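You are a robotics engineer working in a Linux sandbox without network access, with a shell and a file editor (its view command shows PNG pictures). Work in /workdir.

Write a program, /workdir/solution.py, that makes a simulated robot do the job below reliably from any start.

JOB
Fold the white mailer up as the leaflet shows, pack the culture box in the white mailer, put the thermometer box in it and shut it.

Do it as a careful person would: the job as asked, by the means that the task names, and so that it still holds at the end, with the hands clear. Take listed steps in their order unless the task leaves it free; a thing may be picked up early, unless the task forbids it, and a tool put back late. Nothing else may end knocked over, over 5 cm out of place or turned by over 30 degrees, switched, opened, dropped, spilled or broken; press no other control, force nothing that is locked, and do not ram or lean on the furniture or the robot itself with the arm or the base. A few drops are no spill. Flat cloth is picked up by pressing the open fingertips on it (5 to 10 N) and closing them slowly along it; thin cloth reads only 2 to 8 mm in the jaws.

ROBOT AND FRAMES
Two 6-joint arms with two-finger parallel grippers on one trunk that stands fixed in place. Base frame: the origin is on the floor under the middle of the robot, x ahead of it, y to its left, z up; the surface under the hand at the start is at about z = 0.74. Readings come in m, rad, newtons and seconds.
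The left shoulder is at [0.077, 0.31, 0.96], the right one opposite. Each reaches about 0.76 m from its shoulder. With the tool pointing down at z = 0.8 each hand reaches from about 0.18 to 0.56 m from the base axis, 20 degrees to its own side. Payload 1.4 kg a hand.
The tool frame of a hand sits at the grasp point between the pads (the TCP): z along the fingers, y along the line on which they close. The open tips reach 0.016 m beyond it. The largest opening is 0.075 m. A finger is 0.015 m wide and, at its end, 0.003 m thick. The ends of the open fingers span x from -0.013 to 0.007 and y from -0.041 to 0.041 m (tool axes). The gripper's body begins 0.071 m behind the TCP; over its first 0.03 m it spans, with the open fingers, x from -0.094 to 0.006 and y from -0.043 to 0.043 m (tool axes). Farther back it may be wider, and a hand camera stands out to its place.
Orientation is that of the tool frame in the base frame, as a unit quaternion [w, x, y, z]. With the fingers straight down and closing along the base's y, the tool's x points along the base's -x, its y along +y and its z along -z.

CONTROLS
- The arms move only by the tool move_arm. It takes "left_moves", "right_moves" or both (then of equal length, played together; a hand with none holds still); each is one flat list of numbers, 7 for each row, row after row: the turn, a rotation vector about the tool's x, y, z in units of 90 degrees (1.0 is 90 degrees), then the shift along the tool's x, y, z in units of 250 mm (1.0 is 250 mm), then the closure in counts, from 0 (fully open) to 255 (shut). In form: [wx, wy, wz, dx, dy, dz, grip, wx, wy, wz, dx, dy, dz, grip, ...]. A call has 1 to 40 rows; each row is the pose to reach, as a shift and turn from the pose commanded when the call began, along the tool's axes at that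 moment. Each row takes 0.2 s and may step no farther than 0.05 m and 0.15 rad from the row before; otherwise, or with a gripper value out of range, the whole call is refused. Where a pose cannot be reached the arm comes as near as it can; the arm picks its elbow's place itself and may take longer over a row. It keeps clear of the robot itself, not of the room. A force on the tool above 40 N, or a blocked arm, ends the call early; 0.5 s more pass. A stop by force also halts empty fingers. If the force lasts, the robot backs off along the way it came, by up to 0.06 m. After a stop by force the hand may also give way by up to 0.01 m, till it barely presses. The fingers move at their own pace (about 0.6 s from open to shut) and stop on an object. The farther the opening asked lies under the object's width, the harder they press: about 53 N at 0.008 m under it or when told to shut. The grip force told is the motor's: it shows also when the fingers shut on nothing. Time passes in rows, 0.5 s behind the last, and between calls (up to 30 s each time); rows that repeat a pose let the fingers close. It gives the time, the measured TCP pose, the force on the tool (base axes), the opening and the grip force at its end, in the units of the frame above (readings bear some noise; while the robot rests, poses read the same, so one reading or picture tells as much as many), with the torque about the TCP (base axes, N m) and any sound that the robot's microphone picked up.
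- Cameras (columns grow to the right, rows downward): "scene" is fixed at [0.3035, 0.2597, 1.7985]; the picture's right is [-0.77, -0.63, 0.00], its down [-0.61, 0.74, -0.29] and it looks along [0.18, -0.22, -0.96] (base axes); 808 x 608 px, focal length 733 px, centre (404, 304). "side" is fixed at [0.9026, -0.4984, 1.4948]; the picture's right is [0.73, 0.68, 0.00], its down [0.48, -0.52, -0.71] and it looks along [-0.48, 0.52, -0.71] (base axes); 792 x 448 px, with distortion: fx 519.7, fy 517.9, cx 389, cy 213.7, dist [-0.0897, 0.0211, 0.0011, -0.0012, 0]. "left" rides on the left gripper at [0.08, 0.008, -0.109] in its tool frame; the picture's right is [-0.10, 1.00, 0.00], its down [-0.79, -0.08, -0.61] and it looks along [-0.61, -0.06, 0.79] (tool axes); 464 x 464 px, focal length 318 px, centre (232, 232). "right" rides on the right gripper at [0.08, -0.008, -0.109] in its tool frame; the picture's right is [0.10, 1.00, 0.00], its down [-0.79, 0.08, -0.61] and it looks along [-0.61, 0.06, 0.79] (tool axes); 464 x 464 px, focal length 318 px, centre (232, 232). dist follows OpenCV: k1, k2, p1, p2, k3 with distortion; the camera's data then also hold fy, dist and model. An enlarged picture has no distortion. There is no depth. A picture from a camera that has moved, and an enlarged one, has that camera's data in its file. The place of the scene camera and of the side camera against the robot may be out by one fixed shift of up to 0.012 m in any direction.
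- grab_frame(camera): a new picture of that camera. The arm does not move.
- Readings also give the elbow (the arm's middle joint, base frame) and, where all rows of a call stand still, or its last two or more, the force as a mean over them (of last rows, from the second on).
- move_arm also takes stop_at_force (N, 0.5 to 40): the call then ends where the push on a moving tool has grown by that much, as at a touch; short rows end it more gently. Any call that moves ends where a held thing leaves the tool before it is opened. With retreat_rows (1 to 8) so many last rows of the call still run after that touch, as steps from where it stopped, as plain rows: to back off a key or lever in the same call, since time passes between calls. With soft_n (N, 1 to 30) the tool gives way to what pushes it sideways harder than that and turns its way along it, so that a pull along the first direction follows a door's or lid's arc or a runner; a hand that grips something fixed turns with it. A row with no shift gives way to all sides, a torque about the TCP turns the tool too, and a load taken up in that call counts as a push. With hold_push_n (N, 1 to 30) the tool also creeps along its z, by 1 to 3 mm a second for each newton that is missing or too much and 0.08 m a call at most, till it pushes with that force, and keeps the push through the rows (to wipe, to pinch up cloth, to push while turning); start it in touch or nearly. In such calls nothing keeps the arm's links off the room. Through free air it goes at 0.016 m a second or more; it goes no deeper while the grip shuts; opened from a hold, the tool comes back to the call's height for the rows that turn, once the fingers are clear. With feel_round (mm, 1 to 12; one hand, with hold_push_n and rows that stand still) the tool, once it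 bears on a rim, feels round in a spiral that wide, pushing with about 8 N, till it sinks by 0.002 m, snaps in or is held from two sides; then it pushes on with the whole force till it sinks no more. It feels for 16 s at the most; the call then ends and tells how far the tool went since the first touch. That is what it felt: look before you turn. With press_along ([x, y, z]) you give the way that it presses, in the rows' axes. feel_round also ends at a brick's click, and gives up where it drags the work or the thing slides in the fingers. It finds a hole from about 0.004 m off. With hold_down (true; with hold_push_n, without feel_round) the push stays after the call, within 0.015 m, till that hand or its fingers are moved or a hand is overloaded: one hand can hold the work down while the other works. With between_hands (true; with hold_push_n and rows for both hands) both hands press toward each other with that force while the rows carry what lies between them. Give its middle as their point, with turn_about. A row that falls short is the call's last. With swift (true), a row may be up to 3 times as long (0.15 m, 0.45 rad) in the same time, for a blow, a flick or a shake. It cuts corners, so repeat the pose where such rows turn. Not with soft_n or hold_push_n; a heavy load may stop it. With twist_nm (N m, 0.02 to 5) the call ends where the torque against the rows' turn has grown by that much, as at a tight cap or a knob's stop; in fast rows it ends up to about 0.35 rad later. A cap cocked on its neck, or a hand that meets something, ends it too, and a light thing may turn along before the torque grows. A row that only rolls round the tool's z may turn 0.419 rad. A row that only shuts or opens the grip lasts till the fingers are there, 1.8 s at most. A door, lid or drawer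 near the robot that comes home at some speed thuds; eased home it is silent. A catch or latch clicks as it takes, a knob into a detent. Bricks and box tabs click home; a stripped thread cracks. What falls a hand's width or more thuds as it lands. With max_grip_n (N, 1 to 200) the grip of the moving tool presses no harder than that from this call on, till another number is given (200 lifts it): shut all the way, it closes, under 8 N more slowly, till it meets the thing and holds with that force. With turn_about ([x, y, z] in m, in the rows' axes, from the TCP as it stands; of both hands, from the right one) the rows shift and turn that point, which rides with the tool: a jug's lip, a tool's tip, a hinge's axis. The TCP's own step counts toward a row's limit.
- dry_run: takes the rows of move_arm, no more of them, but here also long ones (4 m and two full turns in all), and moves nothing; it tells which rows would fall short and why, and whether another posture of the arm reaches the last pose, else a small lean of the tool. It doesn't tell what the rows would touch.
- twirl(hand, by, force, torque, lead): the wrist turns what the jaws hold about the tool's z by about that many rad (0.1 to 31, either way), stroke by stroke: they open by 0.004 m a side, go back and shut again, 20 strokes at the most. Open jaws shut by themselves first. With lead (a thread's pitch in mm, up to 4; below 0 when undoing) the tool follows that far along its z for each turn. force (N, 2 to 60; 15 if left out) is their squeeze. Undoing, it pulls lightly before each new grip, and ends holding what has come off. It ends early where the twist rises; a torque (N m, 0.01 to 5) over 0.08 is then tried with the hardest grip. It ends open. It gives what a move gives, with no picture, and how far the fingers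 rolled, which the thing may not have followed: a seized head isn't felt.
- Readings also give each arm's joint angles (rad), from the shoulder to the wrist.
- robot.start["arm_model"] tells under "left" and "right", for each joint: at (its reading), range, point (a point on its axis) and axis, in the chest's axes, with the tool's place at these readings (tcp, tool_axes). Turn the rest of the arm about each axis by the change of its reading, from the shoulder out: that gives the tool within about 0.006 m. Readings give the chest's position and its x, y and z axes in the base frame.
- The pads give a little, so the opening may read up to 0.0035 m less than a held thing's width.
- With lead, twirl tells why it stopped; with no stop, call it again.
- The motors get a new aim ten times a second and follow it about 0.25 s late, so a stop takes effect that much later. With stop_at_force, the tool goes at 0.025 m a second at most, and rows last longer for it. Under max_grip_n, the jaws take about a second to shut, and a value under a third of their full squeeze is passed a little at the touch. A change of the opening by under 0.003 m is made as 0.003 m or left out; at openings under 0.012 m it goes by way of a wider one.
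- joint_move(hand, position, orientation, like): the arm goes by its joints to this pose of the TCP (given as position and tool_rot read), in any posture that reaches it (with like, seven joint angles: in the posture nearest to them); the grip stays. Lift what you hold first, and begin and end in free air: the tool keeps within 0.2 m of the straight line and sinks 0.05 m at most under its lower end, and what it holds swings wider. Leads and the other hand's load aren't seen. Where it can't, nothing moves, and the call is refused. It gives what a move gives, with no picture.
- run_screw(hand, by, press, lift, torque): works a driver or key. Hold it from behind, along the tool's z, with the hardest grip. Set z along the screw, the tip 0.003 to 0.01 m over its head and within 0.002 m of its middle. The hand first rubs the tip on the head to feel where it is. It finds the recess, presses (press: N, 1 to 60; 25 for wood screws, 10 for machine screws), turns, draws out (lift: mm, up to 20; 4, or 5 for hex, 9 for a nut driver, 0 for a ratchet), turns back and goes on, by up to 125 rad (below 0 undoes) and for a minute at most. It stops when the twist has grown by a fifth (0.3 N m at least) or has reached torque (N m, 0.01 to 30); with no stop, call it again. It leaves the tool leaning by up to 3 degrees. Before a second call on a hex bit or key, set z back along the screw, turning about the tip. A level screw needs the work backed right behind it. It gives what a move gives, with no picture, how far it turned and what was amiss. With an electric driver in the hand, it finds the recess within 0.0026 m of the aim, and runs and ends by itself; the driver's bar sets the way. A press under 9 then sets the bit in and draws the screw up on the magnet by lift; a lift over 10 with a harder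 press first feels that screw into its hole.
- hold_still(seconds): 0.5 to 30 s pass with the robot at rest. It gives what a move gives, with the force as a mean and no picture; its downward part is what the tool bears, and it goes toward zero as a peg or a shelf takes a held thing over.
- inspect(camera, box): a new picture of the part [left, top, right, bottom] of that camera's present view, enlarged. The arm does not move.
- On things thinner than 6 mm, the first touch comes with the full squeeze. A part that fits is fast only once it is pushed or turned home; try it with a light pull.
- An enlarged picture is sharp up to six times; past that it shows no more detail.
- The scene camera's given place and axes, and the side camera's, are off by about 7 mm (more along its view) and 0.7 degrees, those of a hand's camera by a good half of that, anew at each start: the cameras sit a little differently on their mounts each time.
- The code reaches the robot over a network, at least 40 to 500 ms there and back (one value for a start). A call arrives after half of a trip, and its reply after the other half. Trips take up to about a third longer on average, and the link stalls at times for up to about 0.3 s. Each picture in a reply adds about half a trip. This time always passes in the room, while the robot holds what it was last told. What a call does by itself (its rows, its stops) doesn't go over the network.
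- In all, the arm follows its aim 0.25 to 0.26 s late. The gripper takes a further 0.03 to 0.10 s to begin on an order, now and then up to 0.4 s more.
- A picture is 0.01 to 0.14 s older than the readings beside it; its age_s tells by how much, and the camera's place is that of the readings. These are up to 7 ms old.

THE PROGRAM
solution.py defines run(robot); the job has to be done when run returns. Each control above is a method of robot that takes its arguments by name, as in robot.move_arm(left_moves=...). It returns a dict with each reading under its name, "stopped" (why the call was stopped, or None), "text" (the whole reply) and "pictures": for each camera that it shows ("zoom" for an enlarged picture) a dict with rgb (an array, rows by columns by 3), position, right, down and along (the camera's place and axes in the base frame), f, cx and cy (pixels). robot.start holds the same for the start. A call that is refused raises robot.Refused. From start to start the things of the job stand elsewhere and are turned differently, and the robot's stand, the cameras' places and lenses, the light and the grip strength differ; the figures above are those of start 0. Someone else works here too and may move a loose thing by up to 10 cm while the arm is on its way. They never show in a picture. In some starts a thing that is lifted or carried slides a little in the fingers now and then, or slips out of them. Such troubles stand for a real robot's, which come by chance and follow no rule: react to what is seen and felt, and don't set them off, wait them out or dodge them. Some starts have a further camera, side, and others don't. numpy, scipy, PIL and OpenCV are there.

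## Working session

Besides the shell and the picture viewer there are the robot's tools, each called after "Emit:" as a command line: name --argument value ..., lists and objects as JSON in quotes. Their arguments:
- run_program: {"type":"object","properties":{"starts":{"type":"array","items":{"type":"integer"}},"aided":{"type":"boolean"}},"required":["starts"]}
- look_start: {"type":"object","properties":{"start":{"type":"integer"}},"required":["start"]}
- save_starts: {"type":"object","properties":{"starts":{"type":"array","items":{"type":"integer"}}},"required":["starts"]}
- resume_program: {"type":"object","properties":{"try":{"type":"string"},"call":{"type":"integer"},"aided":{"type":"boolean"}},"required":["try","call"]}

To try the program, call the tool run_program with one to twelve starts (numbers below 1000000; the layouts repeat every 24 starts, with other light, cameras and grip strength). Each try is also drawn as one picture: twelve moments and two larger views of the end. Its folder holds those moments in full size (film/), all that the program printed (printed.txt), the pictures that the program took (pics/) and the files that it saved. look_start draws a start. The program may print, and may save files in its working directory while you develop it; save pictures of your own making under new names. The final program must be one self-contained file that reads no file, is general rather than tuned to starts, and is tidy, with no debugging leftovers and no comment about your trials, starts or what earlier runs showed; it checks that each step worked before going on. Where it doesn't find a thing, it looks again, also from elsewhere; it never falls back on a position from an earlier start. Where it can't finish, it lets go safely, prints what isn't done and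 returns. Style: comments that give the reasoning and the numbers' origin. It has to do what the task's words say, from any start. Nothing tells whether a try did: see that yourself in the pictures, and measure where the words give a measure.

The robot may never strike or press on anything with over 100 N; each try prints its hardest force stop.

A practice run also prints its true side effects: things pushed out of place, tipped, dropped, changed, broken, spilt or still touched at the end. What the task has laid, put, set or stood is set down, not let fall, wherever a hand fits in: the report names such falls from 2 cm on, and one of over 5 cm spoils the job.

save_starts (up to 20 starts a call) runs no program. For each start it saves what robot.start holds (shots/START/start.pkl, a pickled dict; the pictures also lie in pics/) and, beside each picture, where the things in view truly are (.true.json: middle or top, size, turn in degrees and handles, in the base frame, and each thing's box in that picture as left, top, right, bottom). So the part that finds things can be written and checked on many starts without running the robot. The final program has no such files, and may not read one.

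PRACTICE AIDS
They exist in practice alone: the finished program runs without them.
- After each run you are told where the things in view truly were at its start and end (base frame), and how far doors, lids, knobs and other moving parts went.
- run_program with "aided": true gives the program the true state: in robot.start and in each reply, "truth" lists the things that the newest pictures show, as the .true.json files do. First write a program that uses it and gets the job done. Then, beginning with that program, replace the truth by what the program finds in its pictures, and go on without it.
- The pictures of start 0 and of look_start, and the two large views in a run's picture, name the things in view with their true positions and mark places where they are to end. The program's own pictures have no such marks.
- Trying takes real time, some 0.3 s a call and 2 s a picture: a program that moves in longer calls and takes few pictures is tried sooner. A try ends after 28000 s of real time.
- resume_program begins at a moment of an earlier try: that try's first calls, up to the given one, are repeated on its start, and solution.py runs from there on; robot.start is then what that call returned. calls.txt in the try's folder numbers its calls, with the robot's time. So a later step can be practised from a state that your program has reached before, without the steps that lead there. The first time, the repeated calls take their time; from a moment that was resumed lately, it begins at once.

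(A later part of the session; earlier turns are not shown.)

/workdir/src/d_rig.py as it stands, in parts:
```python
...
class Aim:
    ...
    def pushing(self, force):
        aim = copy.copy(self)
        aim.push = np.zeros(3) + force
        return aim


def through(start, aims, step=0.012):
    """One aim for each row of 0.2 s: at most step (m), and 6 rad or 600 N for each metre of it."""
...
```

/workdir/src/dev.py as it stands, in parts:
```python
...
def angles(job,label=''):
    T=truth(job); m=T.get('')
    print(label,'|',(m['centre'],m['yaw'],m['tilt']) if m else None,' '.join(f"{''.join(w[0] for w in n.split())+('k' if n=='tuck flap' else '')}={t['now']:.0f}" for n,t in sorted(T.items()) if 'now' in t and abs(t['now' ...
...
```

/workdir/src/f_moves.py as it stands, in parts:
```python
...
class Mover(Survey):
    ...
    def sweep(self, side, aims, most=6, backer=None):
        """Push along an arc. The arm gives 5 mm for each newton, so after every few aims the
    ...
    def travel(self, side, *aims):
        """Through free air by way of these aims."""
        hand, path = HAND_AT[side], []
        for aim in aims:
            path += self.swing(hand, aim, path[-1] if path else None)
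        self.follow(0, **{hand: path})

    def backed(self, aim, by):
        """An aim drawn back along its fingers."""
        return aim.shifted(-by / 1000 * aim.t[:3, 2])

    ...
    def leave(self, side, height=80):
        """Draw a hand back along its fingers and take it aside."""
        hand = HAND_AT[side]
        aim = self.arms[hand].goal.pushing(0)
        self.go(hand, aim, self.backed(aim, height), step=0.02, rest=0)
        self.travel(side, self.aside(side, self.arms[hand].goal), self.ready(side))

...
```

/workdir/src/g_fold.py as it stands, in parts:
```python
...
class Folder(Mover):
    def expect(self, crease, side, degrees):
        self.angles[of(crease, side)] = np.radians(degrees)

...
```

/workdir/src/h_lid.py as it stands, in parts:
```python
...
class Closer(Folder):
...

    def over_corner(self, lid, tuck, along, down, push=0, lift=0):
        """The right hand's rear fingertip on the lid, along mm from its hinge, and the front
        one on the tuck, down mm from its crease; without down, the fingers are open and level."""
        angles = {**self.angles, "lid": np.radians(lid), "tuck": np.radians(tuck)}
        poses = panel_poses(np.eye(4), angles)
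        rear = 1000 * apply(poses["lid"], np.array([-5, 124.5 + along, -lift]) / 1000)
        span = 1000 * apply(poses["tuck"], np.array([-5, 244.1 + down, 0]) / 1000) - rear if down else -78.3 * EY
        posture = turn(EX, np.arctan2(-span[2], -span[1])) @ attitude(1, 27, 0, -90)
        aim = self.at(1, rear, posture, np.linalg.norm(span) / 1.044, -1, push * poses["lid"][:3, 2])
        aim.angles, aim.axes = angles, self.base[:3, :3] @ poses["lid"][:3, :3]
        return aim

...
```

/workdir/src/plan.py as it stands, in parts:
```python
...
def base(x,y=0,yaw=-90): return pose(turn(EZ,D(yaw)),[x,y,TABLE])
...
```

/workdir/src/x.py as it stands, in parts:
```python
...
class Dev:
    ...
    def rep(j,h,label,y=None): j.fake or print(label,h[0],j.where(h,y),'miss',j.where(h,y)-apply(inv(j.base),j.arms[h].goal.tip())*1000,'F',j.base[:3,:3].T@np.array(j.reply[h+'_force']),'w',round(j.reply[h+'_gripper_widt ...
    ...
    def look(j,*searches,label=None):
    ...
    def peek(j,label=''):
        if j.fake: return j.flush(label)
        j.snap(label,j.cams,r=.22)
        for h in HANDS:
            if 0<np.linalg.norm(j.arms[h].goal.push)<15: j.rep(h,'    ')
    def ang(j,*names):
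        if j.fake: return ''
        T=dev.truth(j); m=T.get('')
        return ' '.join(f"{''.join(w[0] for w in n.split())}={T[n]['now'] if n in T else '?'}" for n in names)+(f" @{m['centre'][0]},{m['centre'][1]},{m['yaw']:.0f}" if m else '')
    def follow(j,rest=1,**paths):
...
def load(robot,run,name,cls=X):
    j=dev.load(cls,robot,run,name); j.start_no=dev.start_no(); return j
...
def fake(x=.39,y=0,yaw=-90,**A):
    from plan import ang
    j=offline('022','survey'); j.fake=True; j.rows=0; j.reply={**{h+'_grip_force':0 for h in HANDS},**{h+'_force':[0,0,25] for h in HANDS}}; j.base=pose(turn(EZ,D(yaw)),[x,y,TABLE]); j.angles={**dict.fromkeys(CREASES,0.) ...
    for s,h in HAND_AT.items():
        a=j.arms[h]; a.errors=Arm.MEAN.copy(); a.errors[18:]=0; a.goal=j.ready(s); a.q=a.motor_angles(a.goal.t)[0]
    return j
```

```bash
cd /workdir; cat runs/055_start12/printed.txt | tail -70; ls runs/055_start12; cat start0/pics/000_scene.true.json 2>/dev/null | head -80; ls shots/12 shots/12/pics
```

```text
pinch l [-79.2  61.5 100.5] miss [-2.2  2.  -0.5] F [ 0.9 -3.6  0.7] w 2.3 51.9
call 386 STOPPED stopped in row 2 (right hand): the held thing left the tool; the commanded pose is now the measured one
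l=0.6 tf=172.0 @0.408,0.009,-90 r [-10.   61.  155.4] miss [2.  2.  5.4] F [ 2.7 -5.6  0.8] w 6.6 41.0
tuck over | ([0.408, 0.009, 0.742], -90.0, 0) bw=90 lbe=90 lfe=90 liw=99 llw=2 low=90 lwt=80 rbe=90 rlw=18 rwt=81 tfk=172
fold_tuck58 | 0.88 moved 3,3,-0.4 front=91 back=90 tuck=98 oR=89 tR=73(81!) iR=97 feR=88 beR=88 wR=19 oL=89 tL=70(80!) iL=98 feL=88 beL=90
checkpoint tuck call 398 t 708.3
holding l [-50.3 -63.5  17.8] miss [-2.3 -2.  -4.2] F [-0.3 -2.  22.6] w 2.0 51.8
rlw=147.4 llw=? l=-2.3 tf=96.9 @0.409,0.004,-89 r [ 70.4  47.3 102.4] miss [ 1.5  1.3 -1.5] F [ 2.9 -3.8  1.2] w 19.1 0.1
rlw=172.0 llw=? l=-0.2 tf=96.9 @0.409,0.004,-89 r [ 70.4  60.3 102.9] miss [ 4.4  2.3 -1.1] F [ 3.9 -1.8  0.3] w 5.5 51.7
fold_wing65 | 0.87 moved 0,1,0.3 front=89 back=90 tuck=98 oR=90 tR=68(81!) iR=96 feR=81(90!) beR=88 wR=93 oL=89 tL=67(80!) iL=97 feL=81(90!) beL=95(90!)
holding r [ 52.9 -62.9  17. ] miss [ 4.9 -1.4 -5. ] F [ 2.6 -2.7 24.4] w 2.0 51.5
rlw=? llw=145.4 l=-2.1 tf=? @0.409,0.004,-89 l [-70.9  46.8 104. ] miss [-2.  -0.7 -0.6] F [-3.1 -2.9  0.6] w 19.1 0.5
rlw=? llw=172.0 l=0.2 tf=? @0.409,0.004,-89 l [-70.5  60.6 104.2] miss [-4.5  2.6  0.2] F [-7.4  0.6  7.5] w 5.1 52.4
fold_wing65 | 0.85 moved 1,-0,-0.3 front=90 back=92 lid=-4(-1!) tuck=99 oR=90 tR=69(81!) iR=96 feR=86(90!) beR=89 wR=93 oL=89 tL=67(80!) iL=97 feL=85 beL=91 wL=93
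checkpoint flaps call 457 t 807.9
brace l [-105.8   -8.2   57.6] miss [-4.8 -5.2 -9.4] F [-5.1  1.4 26.7] w 0.0 40.3
    l=7.5 tf=96.8 @0.409,0.003,-90 push [-0.   0.   0.8] miss [ 4.  -5.4 -2.2] F [1.8 0.1 3.8]
    l=22.6 tf=96.8 @0.409,0.003,-90 push [-0.1  0.9  2.8] miss [ 3.6 -5.7  0.4] F [0.3 1.4 5.9]
    l=38.8 tf=96.7 @0.409,0.003,-90 push [-0.1  1.5  2.8] miss [ 3.2 -2.7  2.9] F [1.4 2.5 5.4]
    l=45.7 tf=96.6 @0.409,0.003,-90 push [-0.1  1.5  2.5] miss [ 2.5 -1.3  2.9] F [0.8 1.9 4.3]
    l=45.7 tf=96.6 @0.409,0.003,-90 push [-0.2  1.5  2.3] miss [ 2.  -0.9  3.7] F [1.4 2.8 4.4]
    l=42.3 tf=96.6 @0.409,0.003,-90 push [-0.   0.   1.5] miss [-1.1  0.6  0.1] F [1.7 1.5 4.4]
    l=47.7 tf=114.3 @0.409,0.003,-90 push [ 0.1 -0.1  1.5] miss [-0.8  1.9  2.6] F [2.5 1.5 3. ]
    l=59.1 tf=114.6 @0.409,0.003,-90 push [ 0.1 -0.4  1.4] miss [-0.3  2.   1.7] F [1.7 0.3 2.5]
    l=72.2 tf=112.8 @0.409,0.003,-90 push [-0.1 -1.2  1.4] miss [-0.2  0.9  3.7] F [ 0.  -3.   2.5]
    l=72.3 tf=112.8 @0.409,0.003,-90 push [ 0.2 -0.7  0.9] miss [0.1 0.7 3.6] F [ 0.  -1.7  2.7]
tuck in | ([0.409, 0.003, 0.741], -90.0, 0) bw=91 fw=91 lbe=90 liw=99 llw=93 low=90 lwt=80 l=72 riw=98 rlw=93 rwt=81 tfk=113
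     r [ -4.9 -23.1  93.2] miss [ 0.1 -1.9 -3.1] F [-0.  -0.7  3.1] w 37.8 0.8
    l=73.5 tf=102.3 @0.409,0.003,-90 push [-0.   0.   2.5] miss [-1.3 -6.5 -2. ] F [-1.3 -1.8  0.9]
    l=87.1 tf=99.1 @0.409,0.003,-90 push [0.3 1.  2.5] miss [ 3.2 -3.5  1.7] F [-1.   2.2  4. ]
    l=91.3 tf=97.6 @0.409,0.003,-90 push [0.2 1.6 2.9] miss [ 4.2 -1.5 -0.5] F [-1.   1.5 10.5]
    l=91.3 tf=97.6 @0.409,0.003,-90 push [-0.3  1.6  3.4] miss [ 3.8 -1.9 -1. ] F [-1.8  0.6  9.9]
l=91.3 tf=97.7 @0.408,0.003,-90 r [ -0.2 -39.4  64. ] miss [4.8 2.8 0.7] F [ 2.8 -1.6 15.2] w 74.9 0.0
l=91.4 tf=97.8 @0.409,0.003,-90 r [  2.1 -41.3  61.1] miss [ 7.1  0.8 -2.1] F [ 2.6 -2.4 22.8] w 74.9 0.1
l=91.4 tf=98.0 @0.409,0.003,-90 r [  6.1 -44.4  54.8] miss [11.1 -2.3 -8.5] F [ 2.8 -2.6 32.2] w 74.5 0.0
l=79.0 tf=98.6 @0.409,0.003,-90 r [ -1.9 -39.   87. ] miss [ 3.1  3.8 -1.3] F [ 0.3 -0.3 -1.1] w 74.9 0.2
shut_lid107 | 0.75 moved -1,-1,-0.1 front=89 back=90 lid=89 tuck=93(96!) oR=88 tR=74(81!) iR=98 feR=95(90!) beR=93 wR=93 oL=92 tL=74(80!) iL=99 feL=82(90!) beL=88 wL=93
calls.txt
ck_flaps.pkl
ck_tuck.pkl
film
film.png
look_002.jpg
look_002.pkl
look_003.jpg
look_003.pkl
look_004.jpg
look_004.pkl
look_006.jpg
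look_006.pkl
pics
printed.txt
snap_001.jpg
snap_005.jpg
solution.py
shots/12:
pics
start.pkl

shots/12/pics:
000_left.json
000_left.png
000_left.true.json
000_right.json
000_right.png
000_right.true.json
000_scene.json
000_scene.png
000_scene.true.json
000_side.json
000_side.png
000_side.true.json
```

```bash
cd /workdir
python - <<'E'
import json
for t in json.load(open('shots/12/pics/000_scene.true.json')): print(t)
E
ls v/ | head -50
```

```text
time_s
things
a.png
b.png
c.png
cal.pkl
m0.png
m1.png
rect.png
```

View /workdir/runs/055_start12/film.png

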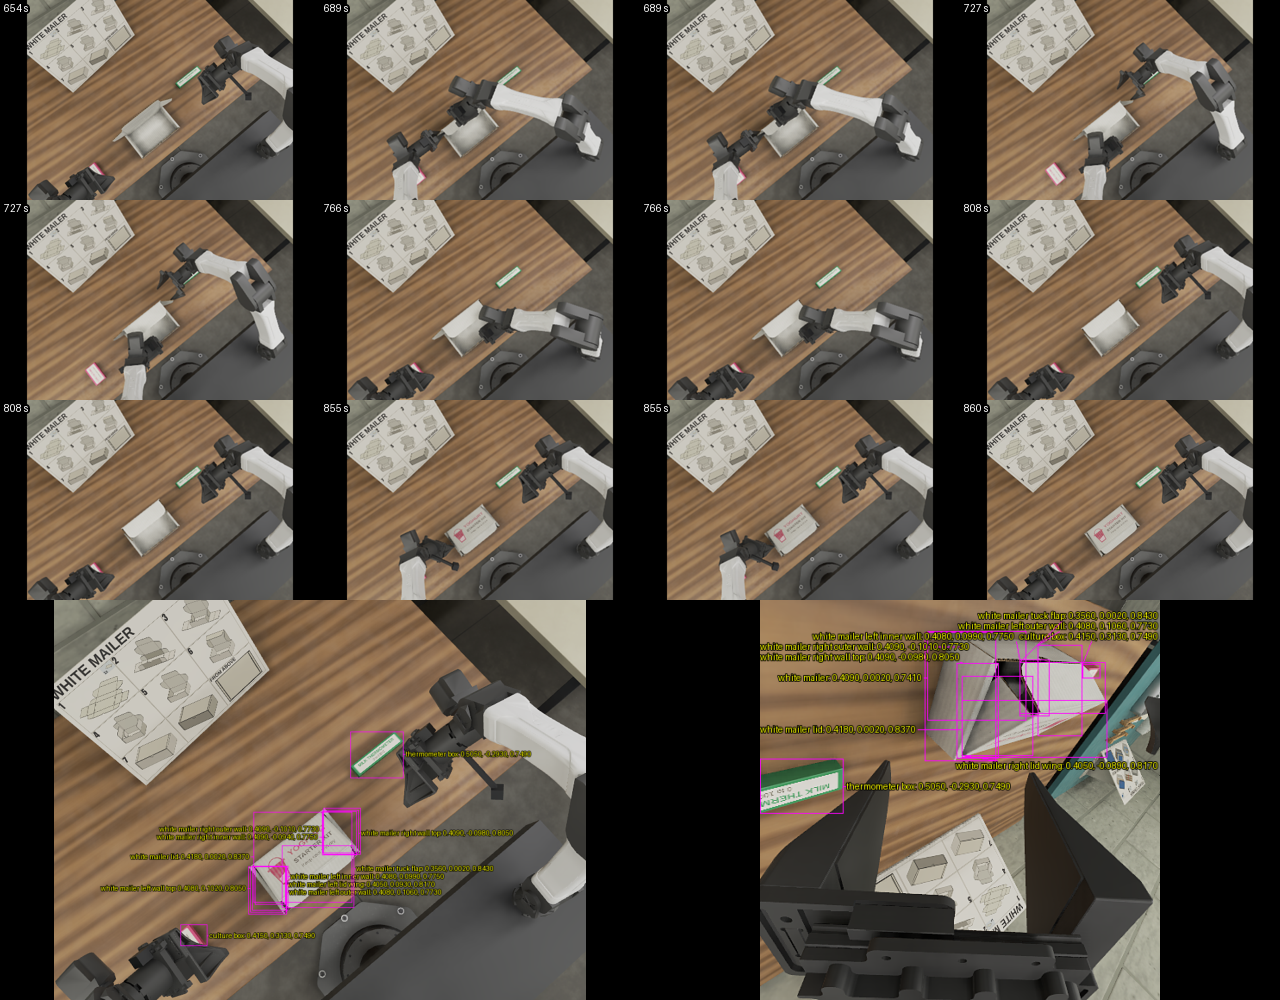

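```bash
cd /workdir; python - <<'E'
import json
for t in json.load(open('shots/12/pics/000_scene.true.json'))['things']: print({k:v for k,v in t.items() if k!='box'})
E
ls runs | head -8; ls runs/001*/pics | head -20
```

```text
{'name': 'white mailer', 'centre': [0.395, 0.006, 0.741], 'size': [0.206, 0.123, 0.003], 'yaw': -90.0, 'tilt': 0, 'foot_top_z': [0.74, 0.743]}
{'name': 'culture box', 'centre': [0.415, 0.313, 0.749], 'size': [0.085, 0.052, 0.018], 'yaw': 2.0, 'tilt': 0, 'foot_top_z': [0.74, 0.758]}
{'name': 'white mailer inside', 'top': [0.399, 0.006, 0.743], 'size': [0.162, 0.096], 'yaw': -90.0}
{'name': 'thermometer box', 'centre': [0.505, -0.293, 0.749], 'size': [0.14, 0.032, 0.018], 'yaw': -89.0, 'tilt': 0, 'foot_top_z': [0.74, 0.758]}
{'name': 'white mailer right front ear', 'centre': [0.304, -0.122, 0.741], 'handles': [[0.308, -0.144, 0.741]], 'moves': 'turns', 'axis': [-1.0, 0.0, 0.0], 'pivot': [0.302, -0.095, 0.741], 'now': -0.0, 'shut_open': [90.0, 0.0]}
{'name': 'white mailer left inner wall', 'centre': [0.395, 0.21, 0.741], 'handles': [[0.394, 0.233, 0.741]], 'moves': 'turns', 'axis': [1.0, 0.0, 0.0], 'pivot': [0.395, 0.179, 0.741], 'now': 0.0, 'shut_open': [90.0, 0.0]}
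{'name': 'white mailer left wall top', 'centre': [0.395, 0.175, 0.741], 'moves': 'turns', 'axis': [1.0, 0.0, 0.0], 'pivot': [0.395, 0.172, 0.741], 'now': 0.0, 'shut_open': [90.0, 0.0]}
{'name': 'white mailer left outer wall', 'centre': [0.395, 0.141, 0.741], 'moves': 'turns', 'axis': [1.0, 0.0, 0.0], 'pivot': [0.395, 0.109, 0.741], 'now': 0.0, 'shut_open': [90.0, 0.0]}
{'name': 'white mailer right outer wall', 'centre': [0.396, -0.129, 0.741], 'moves': 'turns', 'axis': [-1.0, 0.0, 0.0], 'pivot': [0.396, -0.098, 0.741], 'now': 0.0, 'shut_open': [90.0, 0.0]}
{'name': 'white mailer left front ear', 'centre': [0.303, 0.133, 0.741], 'handles': [[0.307, 0.155, 0.741]], 'moves': 'turns', 'axis': [1.0, 0.0, 0.0], 'pivot': [0.301, 0.105, 0.741], 'now': -0.0, 'shut_open': [90.0, 0.0]}
{'name': 'white mailer right wall top', 'centre': [0.396, -0.164, 0.741], 'moves': 'turns', 'axis': [-1.0, 0.0, 0.0], 'pivot': [0.396, -0.161, 0.741], 'now': 0.0, 'shut_open': [90.0, 0.0]}
{'name': 'white mailer front wall', 'centre': [0.303, 0.005, 0.741], 'moves': 'turns', 'axis': [0.0, 1.0, 0.0], 'pivot': [0.334, 0.005, 0.741], 'now': 0.0, 'shut_open': [90.0, 0.0]}
{'name': 'white mailer right inner wall', 'centre': [0.396, -0.199, 0.741], 'handles': [[0.396, -0.222, 0.741]], 'moves': 'turns', 'axis': [-1.0, 0.0, 0.0], 'pivot': [0.396, -0.167, 0.741], 'now': 0.0, 'shut_open': [90.0, 0.0]}
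{'name': 'white mailer left back ear', 'centre': [0.487, 0.133, 0.741], 'handles': [[0.482, 0.155, 0.741]], 'moves': 'turns', 'axis': [1.0, 0.0, 0.0], 'pivot': [0.489, 0.106, 0.741], 'now': 0.0, 'shut_open': [90.0, 0.0]}
{'name': 'white mailer right back ear', 'centre': [0.487, -0.121, 0.741], 'handles': [[0.484, -0.143, 0.741]], 'moves': 'turns', 'axis': [-1.0, 0.0, 0.0], 'pivot': [0.489, -0.094, 0.741], 'now': 0.0, 'shut_open': [90.0, 0.0]}
{'name': 'white mailer back wall', 'centre': [0.488, 0.006, 0.741], 'moves': 'turns', 'axis': [0.0, -1.0, 0.0], 'pivot': [0.457, 0.006, 0.741], 'now': -0.0, 'shut_open': [90.0, 0.0]}
003_start0
004_start0
005_start0
006_start0
007_start0
008_start0
009_start12
010_start12ls: cannot access 'runs/001*/pics': No such file or directory
```

```bash
cd /workdir; python - <<'E'
import json,glob
seen={}
for f in glob.glob('shots/12/pics/*.true.json')+glob.glob('shots/0/pics/*.true.json'):
  for t in json.load(open(f))['things']:
    if any(k in t['name'] for k in('lid','tuck','leaf')) and (f.split('/')[1],t['name']) not in seen:
        seen[f.split('/')[1],t['name']]=1; print(f.split('/')[1],{k:v for k,v in t.items() if k!='box'})
E
ls -d runs/*; ls runs/003*/pics; cat start0/pics/*scene.json
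```

```text
0 {'name': 'white mailer left lid wing', 'centre': [0.306, 0.004, 0.741], 'handles': [[0.281, -0.003, 0.741]], 'moves': 'turns', 'axis': [-0.72, 0.69, 0.0], 'pivot': [0.324, 0.02, 0.741], 'now': 0.0, 'shut_open': [90.0, 0.0]}
0 {'name': 'white mailer lid', 'centre': [0.387, 0.087, 0.741], 'moves': 'turns', 'axis': [0.69, 0.72, 0.0], 'pivot': [0.43, 0.046, 0.741], 'now': -0.0, 'shut_open': [90.0, 0.0]}
0 {'name': 'white mailer tuck flap', 'centre': [0.324, 0.148, 0.741], 'handles': [[0.309, 0.162, 0.741]], 'moves': 'turns', 'axis': [0.69, 0.72, 0.0], 'pivot': [0.344, 0.128, 0.741], 'now': -0.0, 'shut_open': [90.0, 0.0]}
runs/003_start0
runs/004_start0
runs/005_start0
runs/006_start0
runs/007_start0
runs/008_start0
runs/009_start12
runs/010_start12
runs/011_start12
runs/012_start12
runs/013_start12
runs/014_start12
runs/015_start12
runs/016_start12
runs/017_start12
runs/018_start12
runs/019_start12
runs/020_start12
runs/021_start12
runs/022_start12
runs/023_start12
runs/024_start12
runs/025_start12
runs/026_start12
runs/027_start12
runs/028_start12
runs/029_start12
runs/030_start12
runs/031_start12
runs/032_start12
runs/033_start12
runs/034_start12
runs/035_start12
runs/036_start12
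runs/037_start12
runs/038_start12
runs/039_start12
runs/040_start12
runs/041_start12
runs/042_start12
runs/043_start12
runs/044_start12
runs/045_start12
runs/046_start12
runs/047_start12
runs/048_start12
runs/049_start12
runs/050_start12
runs/051_start12
runs/052_start12
runs/053_start12
runs/054_start12
runs/055_start12
000_left.json
000_left.png
000_right.json
000_right.png
000_scene.json
000_scene.png
000_side.json
000_side.png
001_zoom.json
001_zoom.png
002_zoom.json
002_zoom.png
003_zoom.json
003_zoom.png
004_zoom.json
004_zoom.png
005_zoom.json
005_zoom.png
006_zoom.json
006_zoom.png
007_zoom.json
007_zoom.png
008_zoom.json
008_zoom.png
009_zoom.json
009_zoom.png
010_zoom.json
010_zoom.png
011_zoom.json
011_zoom.png
012_zoom.json
012_zoom.png
013_zoom.json
013_zoom.png
014_zoom.json
014_zoom.png
015_zoom.json
015_zoom.png
016_zoom.json
016_zoom.png
017_zoom.json
017_zoom.png
{"position": [0.3035, 0.2597, 1.7985], "right": [-0.7747, -0.6323, 0.0], "down": [-0.6061, 0.7425, -0.2851], "along": [0.1803, -0.2209, -0.9585], "f": 733.0, "cx": 404.0, "cy": 304.0, "age_s": 0.042}
```

View /workdir/v/b.png

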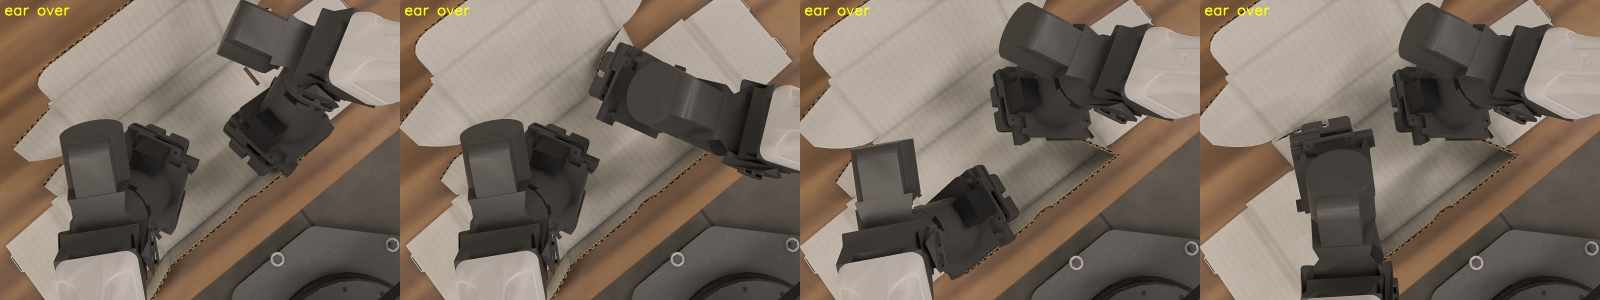

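```bash
cd /workdir; python - <<'E'
import cv2,glob,numpy as np
fs=sorted(glob.glob('runs/003*/pics/*zoom.png'))
ims=[cv2.resize(cv2.imread(f),(300,225)) for f in fs]
for i,m in enumerate(ims): cv2.putText(m,str(i+1),(5,25),0,.8,(0,255,255),2)
while len(ims)%5: ims.append(ims[0]*0)
cv2.imwrite('v/a.png',np.vstack([np.hstack(ims[i:i+5]) for i in range(0,len(ims),5)]))
E
```

```text
(no output)
```

View /workdir/v/a.png

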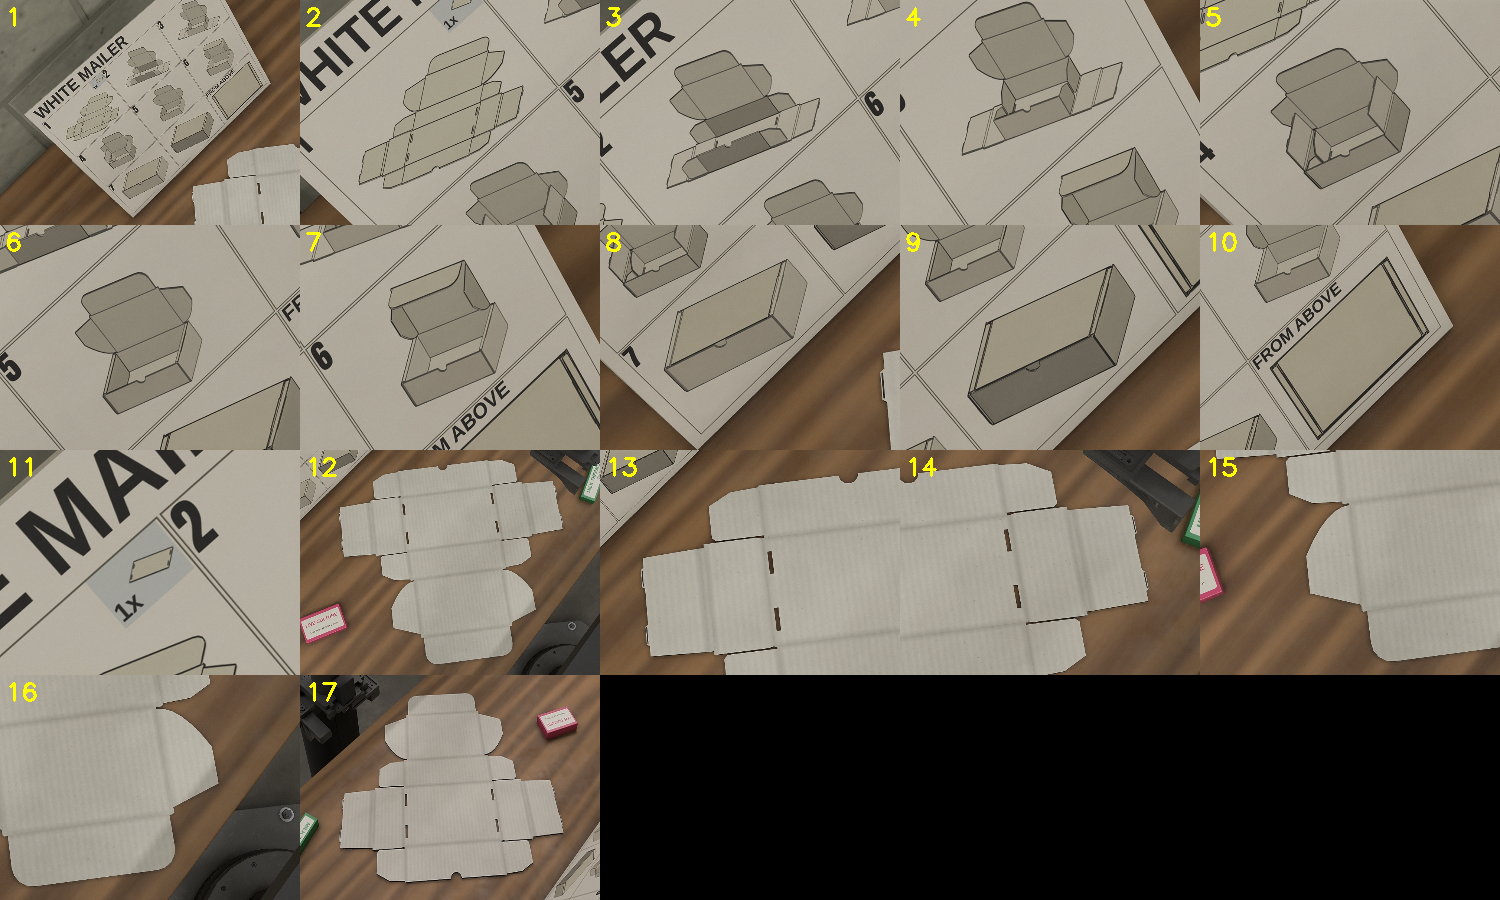

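```bash
cd /workdir; cat src/plan.py; cat /tmp/p11.py; cat src/clear.py
```

```text
"""dev: search hand orientations for the most room (mailer frame, mm)"""
from x import *
J=offline('022','survey')
for a in J.arms.values(): a.errors=Arm.MEAN.copy(); a.errors[18:]=0
def base(x,y=0,yaw=-90): return pose(turn(EZ,D(yaw)),[x,y,TABLE])
def orient(lean,bearing,roll,s=1):
    """hand leaning by lean towards bearing (0 own side, 90 front); camera from the front (0) round to the middle (90)"""
    b=D(bearing)
    return turn([np.sin(b),s*np.cos(b),0],D(lean))@turn(EZ,-s*D(roll))@frame(-EZ,-EY)
def tool(B,p,r,gap=0,finger=0): return B@pose(r,np.array(p,float)/1000-r@[0,finger*.522*gap,TIP_Z])
def ang(**k):
    m={'f':'front','b':'back','l':'lid','k':'tuck'}; n={'fe':'front ear','be':'back ear','o':'outer','t':'top','i':'inner','w':'wing'}; out={}
    for key,v in k.items():
        if key in m: out[m[key]]=D(v)
        else:
            for s in ([1] if key[-1]=='R' else [-1] if key[-1]=='L' else [1,-1]): out[n[key.rstrip('RL')],s]=D(v)
    return out
def room(t,gap,B,A,skip=(),free=0.0):
    """least distance to the panels, leaving out the last 'free' m of the fingers for the panels in skip"""
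    pts,idx,_=clear.shape(round(gap*1000)); w=apply(t,pts); best=(9,'','')
    for n,P in panel_poses(B,A).items():
        q=apply(inv(P),w); H=clear.HULL[n]; d2=(q[:,:2]@H[:,:2].T+H[:,2]).max(1); dz=np.abs(q[:,2]-0.0015)-0.0015
        d=np.where((d2>0)&(dz>0),np.hypot(d2,dz),np.maximum(d2,dz))
        if n in skip or abs(P[2,2])>.999 and P[2,3]<TABLE+.001: d=np.where(d>0,d*np.maximum(1,free/(.004+.25*(TIP_Z-pts[:,2]))),d) if n in skip else d+np.maximum(0,free-0.3*(TIP_Z-pts[:,2]))
        i=d.argmin(); best=min(best,(d[i],clear.nm(n),clear.PN[idx[i]]))
        if not(abs(P[2,2])>.999 and P[2,3]<TABLE+.001):
            d=clear.to_hand(apply(P,clear.RIMS[n]),t,gap)
            if n in skip: d=np.where(d>0,d*3+.005,d)
            i,k=np.unravel_index(d.argmin(),d.shape); best=min(best,(d[i,k],clear.nm(n),clear.PN[k]))
    return best
def score(s,p,o,states,gap=0,finger=0,others=(),skip=(),xs=(.335,.40),floor=-9,cap=.025):
    h='right' if s>0 else 'left'; arm=J.arms[h]; r=orient(*o,s); res=[]
    for x in xs:
        m=arm.motor_angles(tool(base(x),p,r,gap,finger))[1]; res.append(((m-.08)*.1,f'reach{x}'))
    if min(res)[0]<floor: return min(res)
    B=base(xs[0]); t=tool(B,p,r,gap,finger)
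    pts=clear.shape(round(gap*1000))[0]; res.append(((apply(t,pts)[:,2]-TABLE+np.maximum(0,.03-.3*(TIP_Z-pts[:,2]))).min(),'table'))
    if min(res)[0]<floor: return min(res)
    c=clear.trunk(arm,t,gap); res.append((c[0],f'trunk{c[1:]}'))
    for A in states:
        if min(res)[0]<floor: return min(res)
        c=room(t,gap,B,A,skip,.03); res.append((c[0],f'{c[1:]}'))
    for (p2,o2,g2,f2) in others:
        for x in xs:
            if min(res)[0]<floor: return min(res)
            B=base(x); c=clear.hands(arm,tool(B,p,r,gap,finger),gap,J.arms['left' if s>0 else 'right'],tool(B,p2,orient(*o2,-s),g2,f2),g2); res.append((c[0],f'hands{c[1:]}'))
    return min(res)
def search(s,p,states,leans=range(10,81,10),fwds=range(-60,121,15),rolls=range(-150,181,30),top=6,**k):
    out=[]
    for o in [(a,b,c) for a in leans for b in fwds for c in rolls]:
        floor=sorted(v[0] for v in out)[-top] if len(out)>=top else -.02
        v=score(s,p,o,states,floor=floor,**k)
        if v[0]>=floor: out.append((v[0],o,v[1]))
    for v in sorted(out,reverse=True)[:top]: print(f'  {v[0]*1000:.0f}',v[1],v[2])

def behind(name,A,p): return apply(panel_poses(np.eye(4),A)[name],np.array(p)/1000)*1000

def chain(s,keys,leans,fwds,rolls,w=.00006,cap=.015,**k):
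    """best sequence of orientations: keys = [(tip, states, kwargs)]"""
    O=[(a,b,c) for a in leans for b in fwds for c in rolls]; R=np.array([orient(*o,s) for o in O])
    dist=np.degrees(np.arccos(np.clip((np.einsum('aij,bij->ab',R,R)-1)/2,-1,1)))
    cost=np.zeros(len(O)); back=[]; S=[]
    for p,states,kw in keys:
        sc=[score(s,p,o,states,floor=-.004,**{**k,**kw}) for o in O]; S.append(sc)
        c=np.array([(cap-min(cap,v[0]))**2/cap*(1 if v[0]>0 else 5) for v in sc])
        m=cost[:,None]+w*dist**2/20; back.append(m.argmin(0)); cost=m.min(0)+c
    i=cost.argmin(); out=[]
    for n in range(len(keys)-1,-1,-1): out.append((keys[n][0],O[i],S[n][i])); i=back[n][i]
    for p,o,v in out[::-1]: print('  ',np.round(p),o,f'{v[0]*1000:.0f}',v[1])

def terms(s,p,o,states,gap=0,finger=0,others=(),skip=(),xs=(.34,.39),back=0,under=.004):
    """{what: (clearance, wanted)}"""
    h='right' if s>0 else 'left'; arm=J.arms[h]; r=orient(*o,s); res={}
    res['reach']=(.1*min(arm.motor_angles(tool(base(x),p,r,gap,finger)@pose(None,[0,0,-b]))[1] for x in xs for b in {0,back}),.022)
    B=base(xs[0]); t=tool(B,p,r,gap,finger); pts,idx,_=clear.shape(round(gap*1000)); w=apply(t,pts)
    res['table']=((w[:,2]-TABLE-.003+np.maximum(0,.02-.25*(TIP_Z-pts[:,2]))).min(),.012)
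    res['trunk']=(clear.trunk(arm,t,gap)[0],.014)
    for A in states:
        for n,P in panel_poses(B,A).items():
            if abs(P[2,2])>.999 and P[2,3]<TABLE+.001: continue
            q=apply(inv(P),w); H=clear.HULL[n]; d2=(q[:,:2]@H[:,:2].T+H[:,2]).max(1); dz=np.abs(q[:,2]-0.0015)-0.0015
            d=np.where((d2>0)&(dz>0),np.hypot(d2,dz),np.maximum(d2,dz))
            if d.min()>.03: continue
            e=clear.to_hand(apply(P,clear.RIMS[n]),t,gap)
            if n in skip: v=(min(3*d[pts[:,2]<TIP_Z-.006].min()-.003,e[:,[0,4]].min()+.002,e[:,[1,2,5,6]].min(),e[:,[3,7,8,9,10,11,12]].min()-.006),under)
            else: v=(min((d+np.maximum(0,.007-.15*(TIP_Z-pts[:,2]))).min(),(e+np.array([.005,.002,0,0]*2+[0]*5)).min()),.012)
            res[clear.nm(n)]=min(v,res.get(clear.nm(n),v))
    for A in states:
        for x in xs:
            c=min(clear.links(arm,tool(base(x),p,r,gap,finger),base(x),A).values()); res['links']=min((c[0],.015),res.get('links',(9,)))
    for (p2,o2,g2,f2) in others:
        for x in xs:
            B=base(x); c=clear.hands(arm,tool(B,p,r,gap,finger),gap,J.arms['left' if s>0 else 'right'],tool(B,p2,orient(*o2,-s),g2,f2),g2); res['hands']=min((c[0],.02),res.get('hands',(9,)))
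    return res
def show(T): return ' '.join(f'{k}={v[0]*1000:.0f}' for k,v in sorted(T.items(),key=lambda kv:kv[1][0]-kv[1][1]) if v[0]<v[1])
def pen(T): return sum(max(0,w-v)**2/.012 for v,w in T.values())
def tune(s,keys,w=.00004,rounds=5,seed=0,**k):
    """keys = [(tip, posture, states, kwargs)]: local search of the postures"""
    rng=np.random.default_rng(seed); O=[np.array(key[1],float) for key in keys]
    def sc(i,o): return terms(s,keys[i][0],o,keys[i][2],**{**k,**keys[i][3]})
    def d2(a,b): return np.degrees(apart(pose(orient(*a,s)),pose(orient(*b,s)))[1])**2*w/20
    def cost(i,o): return pen(sc(i,o))+sum(d2(o,O[m]) for m in (i-1,i+1) if 0<=m<len(O))
    for r in range(rounds):
        for i in range(len(O)):
            c=cost(i,O[i])
            for _ in range(25):
                o=np.round(O[i]+rng.normal(size=3)*[6,12,16]*.75**r*rng.choice([.5,1,2])); n=cost(i,o)
                if n<c: c,O[i]=n,o
    for i,o in enumerate(O): print('  ',np.round(keys[i][0]),tuple(int(x) for x in o),show(sc(i,o)))
def best(s,p,states,leans=range(0,81,10),fwds=range(-90,136,22),rolls=range(-150,91,30),top=6,**k):
    out=[]
    for o in [(a,b,c) for a in leans for b in (fwds if a else [0]) for c in rolls]:
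        if J.arms['right' if s>0 else 'left'].motor_angles(tool(base(.365),p,orient(*o,s),k.get('gap',0),k.get('finger',0)))[1]<.1: continue
        T=terms(s,p,o,states,**k); out.append((pen(T),o,show(T)))
    for v in sorted(out)[:top]: print('  ',v[1],v[2])
import sys; sys.path.insert(0,'/workdir/src')
from plan import *
T=dict(f=90,b=90,fe=90,be=90,o=90,t=80,i=99,w=95)
j=fake(.39,**T)
K=[(-3,67,100,None),(25,67,100,None),(42,67,100,None),(45,67,100,35),(47,90,94,34),(50,112,88,33),(68,112,88,33)]
for psi,th,l,s in K:
    A=ang(**T,l=psi,k=th); a=behind('lid',A,(25,124.5+l,0)); b=behind('tuck',A,(25,244.1+s,0)) if s else a+[0,-78,0]
    d=b-a; tilt=np.arctan2(-d[2],-d[1]); out=[]
    for lam in (15,25,35,45):
        r=turn(EX,tilt)@attitude(1,lam,0,-90); ms=[]
        for x in (.345,.41):
            j.base=base(x); aim=j.at(1,a,r,np.linalg.norm(d)/1.044,-1); ms.append(j.margin(1,aim))
        j.base=base(.345); aim=j.at(1,a,r,np.linalg.norm(d)/1.044,-1)
        out.append(f'{ms[0]:.2f} {ms[1]:.2f} tr{clear.trunk(j.arms["right"],aim.t,aim.gap)[0]*1000:.0f}')
    print(psi,th,np.round(a[1:]),np.round(b[1:]),round(np.degrees(tilt)),round(np.linalg.norm(d)),' | '.join(out))
S=[ang(**T,l=p,k=k) for p,k in ((0,67),(20,67),(42,67),(55,112),(72,105),(90,90))]
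H=[((25,20,160),(30,0,-90),.075,-1),((25,-10,135),(30,0,-90),.075,-1),((25,-20,100),(42,50,-90),.036,-1)]
best(-1,(-101,-35,67),S,leans=range(10,51,10),others=H,skip=(('top',-1),('outer',-1),('inner',-1),('front ear',-1)),top=10)
"""dev: clearances between hands, arms, mailer panels, table (metres)"""
from d_rig import *
from scipy.spatial import ConvexHull
import functools
def _edges(p,step):
    h=ConvexHull(p); pts=[p]
    es={tuple(sorted((a,b))) for s in h.simplices for a,b in ((s[0],s[1]),(s[1],s[2]),(s[0],s[2]))}
    for a,b in es:
        n=int(np.linalg.norm(p[a]-p[b])/step)
        if n: pts.append(p[a]+(p[b]-p[a])*(np.arange(1,n+1)/(n+1))[:,None])
    return np.concatenate(pts),np.unique(h.equations.round(6),axis=0)
@functools.lru_cache(None)
def shape(mm):
    parts=hand_parts(mm/1000*1.044); out=[_edges(p,0.003 if i in(0,4) else 0.006 if i<8 else 0.012) for i,p in enumerate(parts)]
    pts=np.concatenate([o[0] for o in out]); idx=np.concatenate([[i]*len(o[0]) for i,o in enumerate(out)])
    n=max(len(o[1]) for o in out); pl=np.array([np.concatenate([o[1]]+[o[1][:1]]*(n-len(o[1]))) for o in out])
    return pts,idx,pl
PN=['f+tip','f+1','f+2','f+3','f-tip','f-1','f-2','f-3','rail','cyl','j5','stalk','cam']
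def to_hand(pts,t,opening):
    pl=shape(round(opening*1000))[2]; q=apply(inv(t),pts)
    d=(q@pl.reshape(-1,4)[:,:3].T+pl.reshape(-1,4)[:,3]).reshape(len(q),*pl.shape[:2]).max(2)
    return d  # points x parts
from scipy.optimize import nnls
LB={'fore':(2,(.10,.325),(-.04,.04),(1.25,1.318)),'j4':(3,(.29,.365),(-.04,.04),(1.245,1.318)),'j5':(3,(.35,.413),(-.035,.035),(1.175,1.252)),'grip':(4,(.295,.355),(-.03,.03),(1.13,1.245))}
def pieces(arm,t,opening):
    h=arm.hand; q=arm.motor_angles(t)[0]+arm.errors[:6]; points,axes=LINES[h]; T=arm.foot(arm.errors); F=[]
    for i in range(5): T=T@about(points[i],axes[i],q[i]-Q_REF[i]); F.append(T@pose(None,[0,.3*SIDE[h],0]))
    d={n:apply(F[v[0]],box_corners(*v[1:])) for n,v in LB.items()}
    d.update({n:apply(t,p) for n,p in zip(PN,hand_parts(opening*1.044)) if n!='j5'}); return d
def cdist(P,Q):
    M=(P[:,None]-Q[None]).reshape(-1,3); w,_=nnls(np.vstack([M.T,np.full(len(M),10.)]),[0,0,0,10.]); return np.linalg.norm(M.T@w)
def between(pa,pb,cap=0.06):
    na,nb=list(pa),list(pb); A,B=np.array([pa[n] for n in na]),np.array([pb[n] for n in nb])
    ca,cb=A.mean(1),B.mean(1); u=cb[None]-ca[:,None]; u/=np.linalg.norm(u,axis=2,keepdims=True)
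    low=np.einsum('jpk,ijk->ijp',B,u).min(2)-np.einsum('ipk,ijk->ijp',A,u).max(2)
    best=(cap,'','')
    for k in np.argsort(low,None):
        i,j=divmod(k,len(nb))
        if low[i,j]-0.008>=best[0] or best[0]<=1e-5: break
        d=cdist(A[i],B[j])-(0.008 if na[i] in LB or nb[j] in LB else 0)
        best=min(best,(d,na[i],nb[j]))
    return best
def hands(a,ta,oa,b,tb,ob): return between(pieces(a,ta,oa),pieces(b,tb,ob))
def trunk(arm,t,opening):
    """clearance to the shoulder plate (x<0.135, z .82...90) and to the own upper arm"""
    P=pieces(arm,t,opening); P.pop('fore'); h=arm.hand
    q=arm.motor_angles(t)[0]; points,axes=LINES[h]; T=about(points[0],axes[0],q[0])@about(points[1],axes[1],q[1])@pose(None,[0,.3*SIDE[h],0])
    return between(P,{'plate':box_corners((-.2,.135),(-.45,.45),(.81,.905)),'upper':apply(T,box_corners((.045,.115),(-.04,.04),(.92,1.2)))})
def _hull(o):
    return ConvexHull(o).equations
HULL={n:_hull(p[3]) for n,p in PANELS.items()}
RIMS={n:np.c_[along_outline(p[3],0.003)[0],np.full(len(along_outline(p[3],0.003)[0]),0.0015)] if n[0]!='top' else np.array([[np.sign(n[1])*.1696,y,.0015] for y in np.linspace(-.058,.058,30)]) for n,p in PANELS.items()}
def mailer(t,opening,base,angles,notips=False):
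    """{panel:(distance,part)}"""
    pts,idx,_=shape(round(opening*1000)); w=apply(t,pts); out={}
    for n,P in panel_poses(base,angles).items():
        q=apply(inv(P),w); d2=(q[:,:2]@HULL[n][:,:2].T+HULL[n][:,2]).max(1); dz=np.abs(q[:,2]-0.0015)-0.0015
        d=np.where((d2>0)&(dz>0),np.hypot(d2,dz),np.maximum(d2,dz))
        flat=P[2,2]>.999 and P[2,3]<TABLE+.001
        if notips and flat: continue
        i=d.argmin(); out[n]=(d[i],PN[idx[i]])
        if notips and d[i]<.01:
            d=to_hand(apply(P,RIMS[n]),t,opening); i,k=np.unravel_index(d.argmin(),d.shape); out[n]=min(out[n],(d[i,k],PN[k]))
    if notips:
        d=w[:,2]-TABLE+np.where(pts[:,2]>-.005,.01,0); i=d.argmin(); out['table']=(d[i],PN[idx[i]])
    return out
def nm(n): return n if isinstance(n,str) else n[0]+'+-'[n[1]<0]
def near(t,opening,base,angles,lim=0.006):
    return ' '.join(f"{nm(n)}:{d*1000:.0f}({p})" for n,(d,p) in mailer(t,opening,base,angles).items() if d<lim)

def _faces(n):
    o=PANELS[n][3]; g=np.stack(np.meshgrid(np.arange(o[:,0].min(),o[:,0].max(),.012),np.arange(o[:,1].min(),o[:,1].max(),.012)),-1).reshape(-1,2); g=g[inside(o,g)]
    return np.concatenate([RIMS[n][::2],np.c_[g,np.full(len(g),.0015)]])
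FACES={n:_faces(n) for n in PANELS}
def links(arm,t,base,angles):
    """{panel:(distance,link)} for the arm's links"""
    h=arm.hand; q=arm.motor_angles(t)[0]+arm.errors[:6]; points,axes=LINES[h]; T=arm.foot(arm.errors); F=[]
    for i in range(5): T=T@about(points[i],axes[i],q[i]-Q_REF[i]); F.append(inv(T@pose(None,[0,.3*SIDE[h],0])))
    out={}
    for n,P in panel_poses(base,angles).items():
        if n not in('lid','tuck') and n[0] not in('wing','inner'): continue
        for l,v in LB.items():
            p=apply(F[v[0]]@P,FACES[n]); B=np.array(v[1:]); e=np.maximum(B[:,0]-p,p-B[:,1])
            d=(np.linalg.norm(np.maximum(e,0),axis=1)+np.minimum(e.max(1),0)).min(); out[n]=min(out.get(n,(9,)),(d,l))
    return out
```

```bash
cd /workdir; cp src/h_lid.py /tmp/h_lid_055.py; python - <<'E'
s=open('src/h_lid.py').read()
i=s.index('    def over_corner')
s=s[:i]+'''    def on_lid(self, lid, along, push=0, lift=0):
        """The right hand, open and level, with its rear fingertip on the lid, along mm from the hinge."""
        key = (lid, (-25, 124.5 + along, -lift), (27, 0, -90), 75, push)
        return self.arc(1, "lid", ["lid"], [key, key], -1)[0]

    def shut_lid(self):
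        brace = self.at(-1, (101, -3, 67), (29, 0, 35))
        self.travel(-1, self.backed(brace, 50))
        self.go("left", self.backed(brace, 8), rest=3)
        self.go("left", brace, brace.pushing(self.base[:3, :3] @ (3.5, 0, -24)), step=0.008)
        self.rep("left", "brace")
        rest = np.degrees(self.angles["tuck"])
        level, tilted = (32, 0, -90), (29, 22, -90)
        keys = [((0, rest - 20), (-25, 287, -2), level, 75, 0), ((0, rest), (-25, 286, -1), level, 75, 0.5),
                ((6, 85), (-25, 285, 0), level, 75, 3), ((22, 90), (-25, 284, 0), level, 75, (0, 0.2, 3.8)),
                ((40, 96), (-25, 283, 0), level, 75, (0, 0.8, 4.2)), ((49, 110), (-25, 282, 0), level, 75, (0, 1.8, 5)),
                ((58, 113), (-25, 281, 0), (30, 10, -90), 75, (0, 2, 5.2)), ((69, 110), (-25, 279, 0), tilted, 75, (0, 1.8, 5))]
        aims = self.arc(1, "tuck", ["lid", "tuck"], keys, 1)
        self.travel(1, self.backed(aims[0], 30))
        self.go("right", aims[0])
        self.sweep(1, aims, 3, "left")
        self.peek("tuck in")
        self.expect("tuck", 1, 96)
        self.follow(right=through(self.arms["right"].goal, [self.on_lid(70, 88, 2.5)], 0.008), left=[brace.pushing(-24 * EZ)])
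        self.rep("right", self.ang(*self.watch))
        self.sweep(1, [self.on_lid(*key) for key in [(72, 92, 3), (76, 96, 3.5), (80, 99, 4), (85, 101, 5), (90, 102, 6)]], 4)
        for force in (10, 20):
            self.go("right", self.on_lid(90, 102, force))
            self.rep("right", self.ang(*self.watch))
        self.go("right", self.on_lid(90, 102), self.on_lid(90, 102, lift=25), step=0.006)
        self.rep("right", self.ang(*self.watch))
        self.expect("lid", 1, 90)
        self.expect("tuck", 1, 90)
        self.leave(1, 40)
        self.leave(-1, 40)
        self.look(("lid", 30, 92))
'''
open('src/h_lid.py','w').write(s)
E
cat > /tmp/p12.py <<'E'
import sys; sys.path.insert(0,'/workdir/src')
from plan import *
T=dict(f=90,b=90,fe=90,be=90,o=90,t=80,i=99,w=93,k=62)
for x in (.345,.41):
    j=fake(x,**T); j.shut_lid(); print(j.rows)
E
python /tmp/p12.py
cat > solution.py <<'E'
import sys; sys.path.insert(0,'/workdir/src')
from x import *
def run(robot):
    j=load(robot,'049','flaps'); j.cams=('side',); j.verbose=True
    j.watch=('lid','tuck flap','front wall')
    j.shut_lid()
E
```

```text
-- tuck in 
-- shut_lid102 
237
!! reach -0.1 ('right', 15) of 16 call shut_lid85
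!! reach -0.08 ('right', 0) of 3 call shut_lid86
!! reach -0.03 ('right', 0) of 2 call shut_lid87
!! reach 0.06 ('right', 0) of 2 call shut_lid87
-- tuck in 
-- shut_lid102 
241
```

```bash
cd /workdir; python - <<'E'
s=open('src/h_lid.py').read()
s=s.replace('''        level, tilted = (32, 0, -90), (29, 22, -90)
        keys = [((0, rest - 20), (-25, 287, -2), level, 75, 0), ((0, rest), (-25, 286, -1), level, 75, 0.5),
                ((6, 85), (-25, 285, 0), level, 75, 3), ((22, 90), (-25, 284, 0), level, 75, (0, 0.2, 3.8)),''','''        high, level, tilted = (47, 15, -90), (32, 0, -90), (29, 22, -90)
        keys = [((0, rest - 20), (-25, 287, -2), high, 75, 0), ((0, rest), (-25, 286, -1), high, 75, 0.5),
                ((6, 85), (-25, 285, 0), (42, 12, -90), 75, 3), ((22, 90), (-25, 284, 0), (35, 0, -90), 75, (0, 0.2, 3.8)),''')
s=s.replace("self.travel(1, self.backed(aims[0], 30))\n        self.go(\"right\", aims[0])\n        self.sweep(1, aims, 3, \"left\")","self.travel(1, self.backed(aims[0], 50))\n        self.go(\"right\", aims[0])\n        self.sweep(1, aims, 3, \"left\")")
open('src/h_lid.py','w').write(s)
E
python /tmp/p12.py
```

```text
-- tuck in 
-- shut_lid102 
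236
-- tuck in 
-- shut_lid102 
235
```

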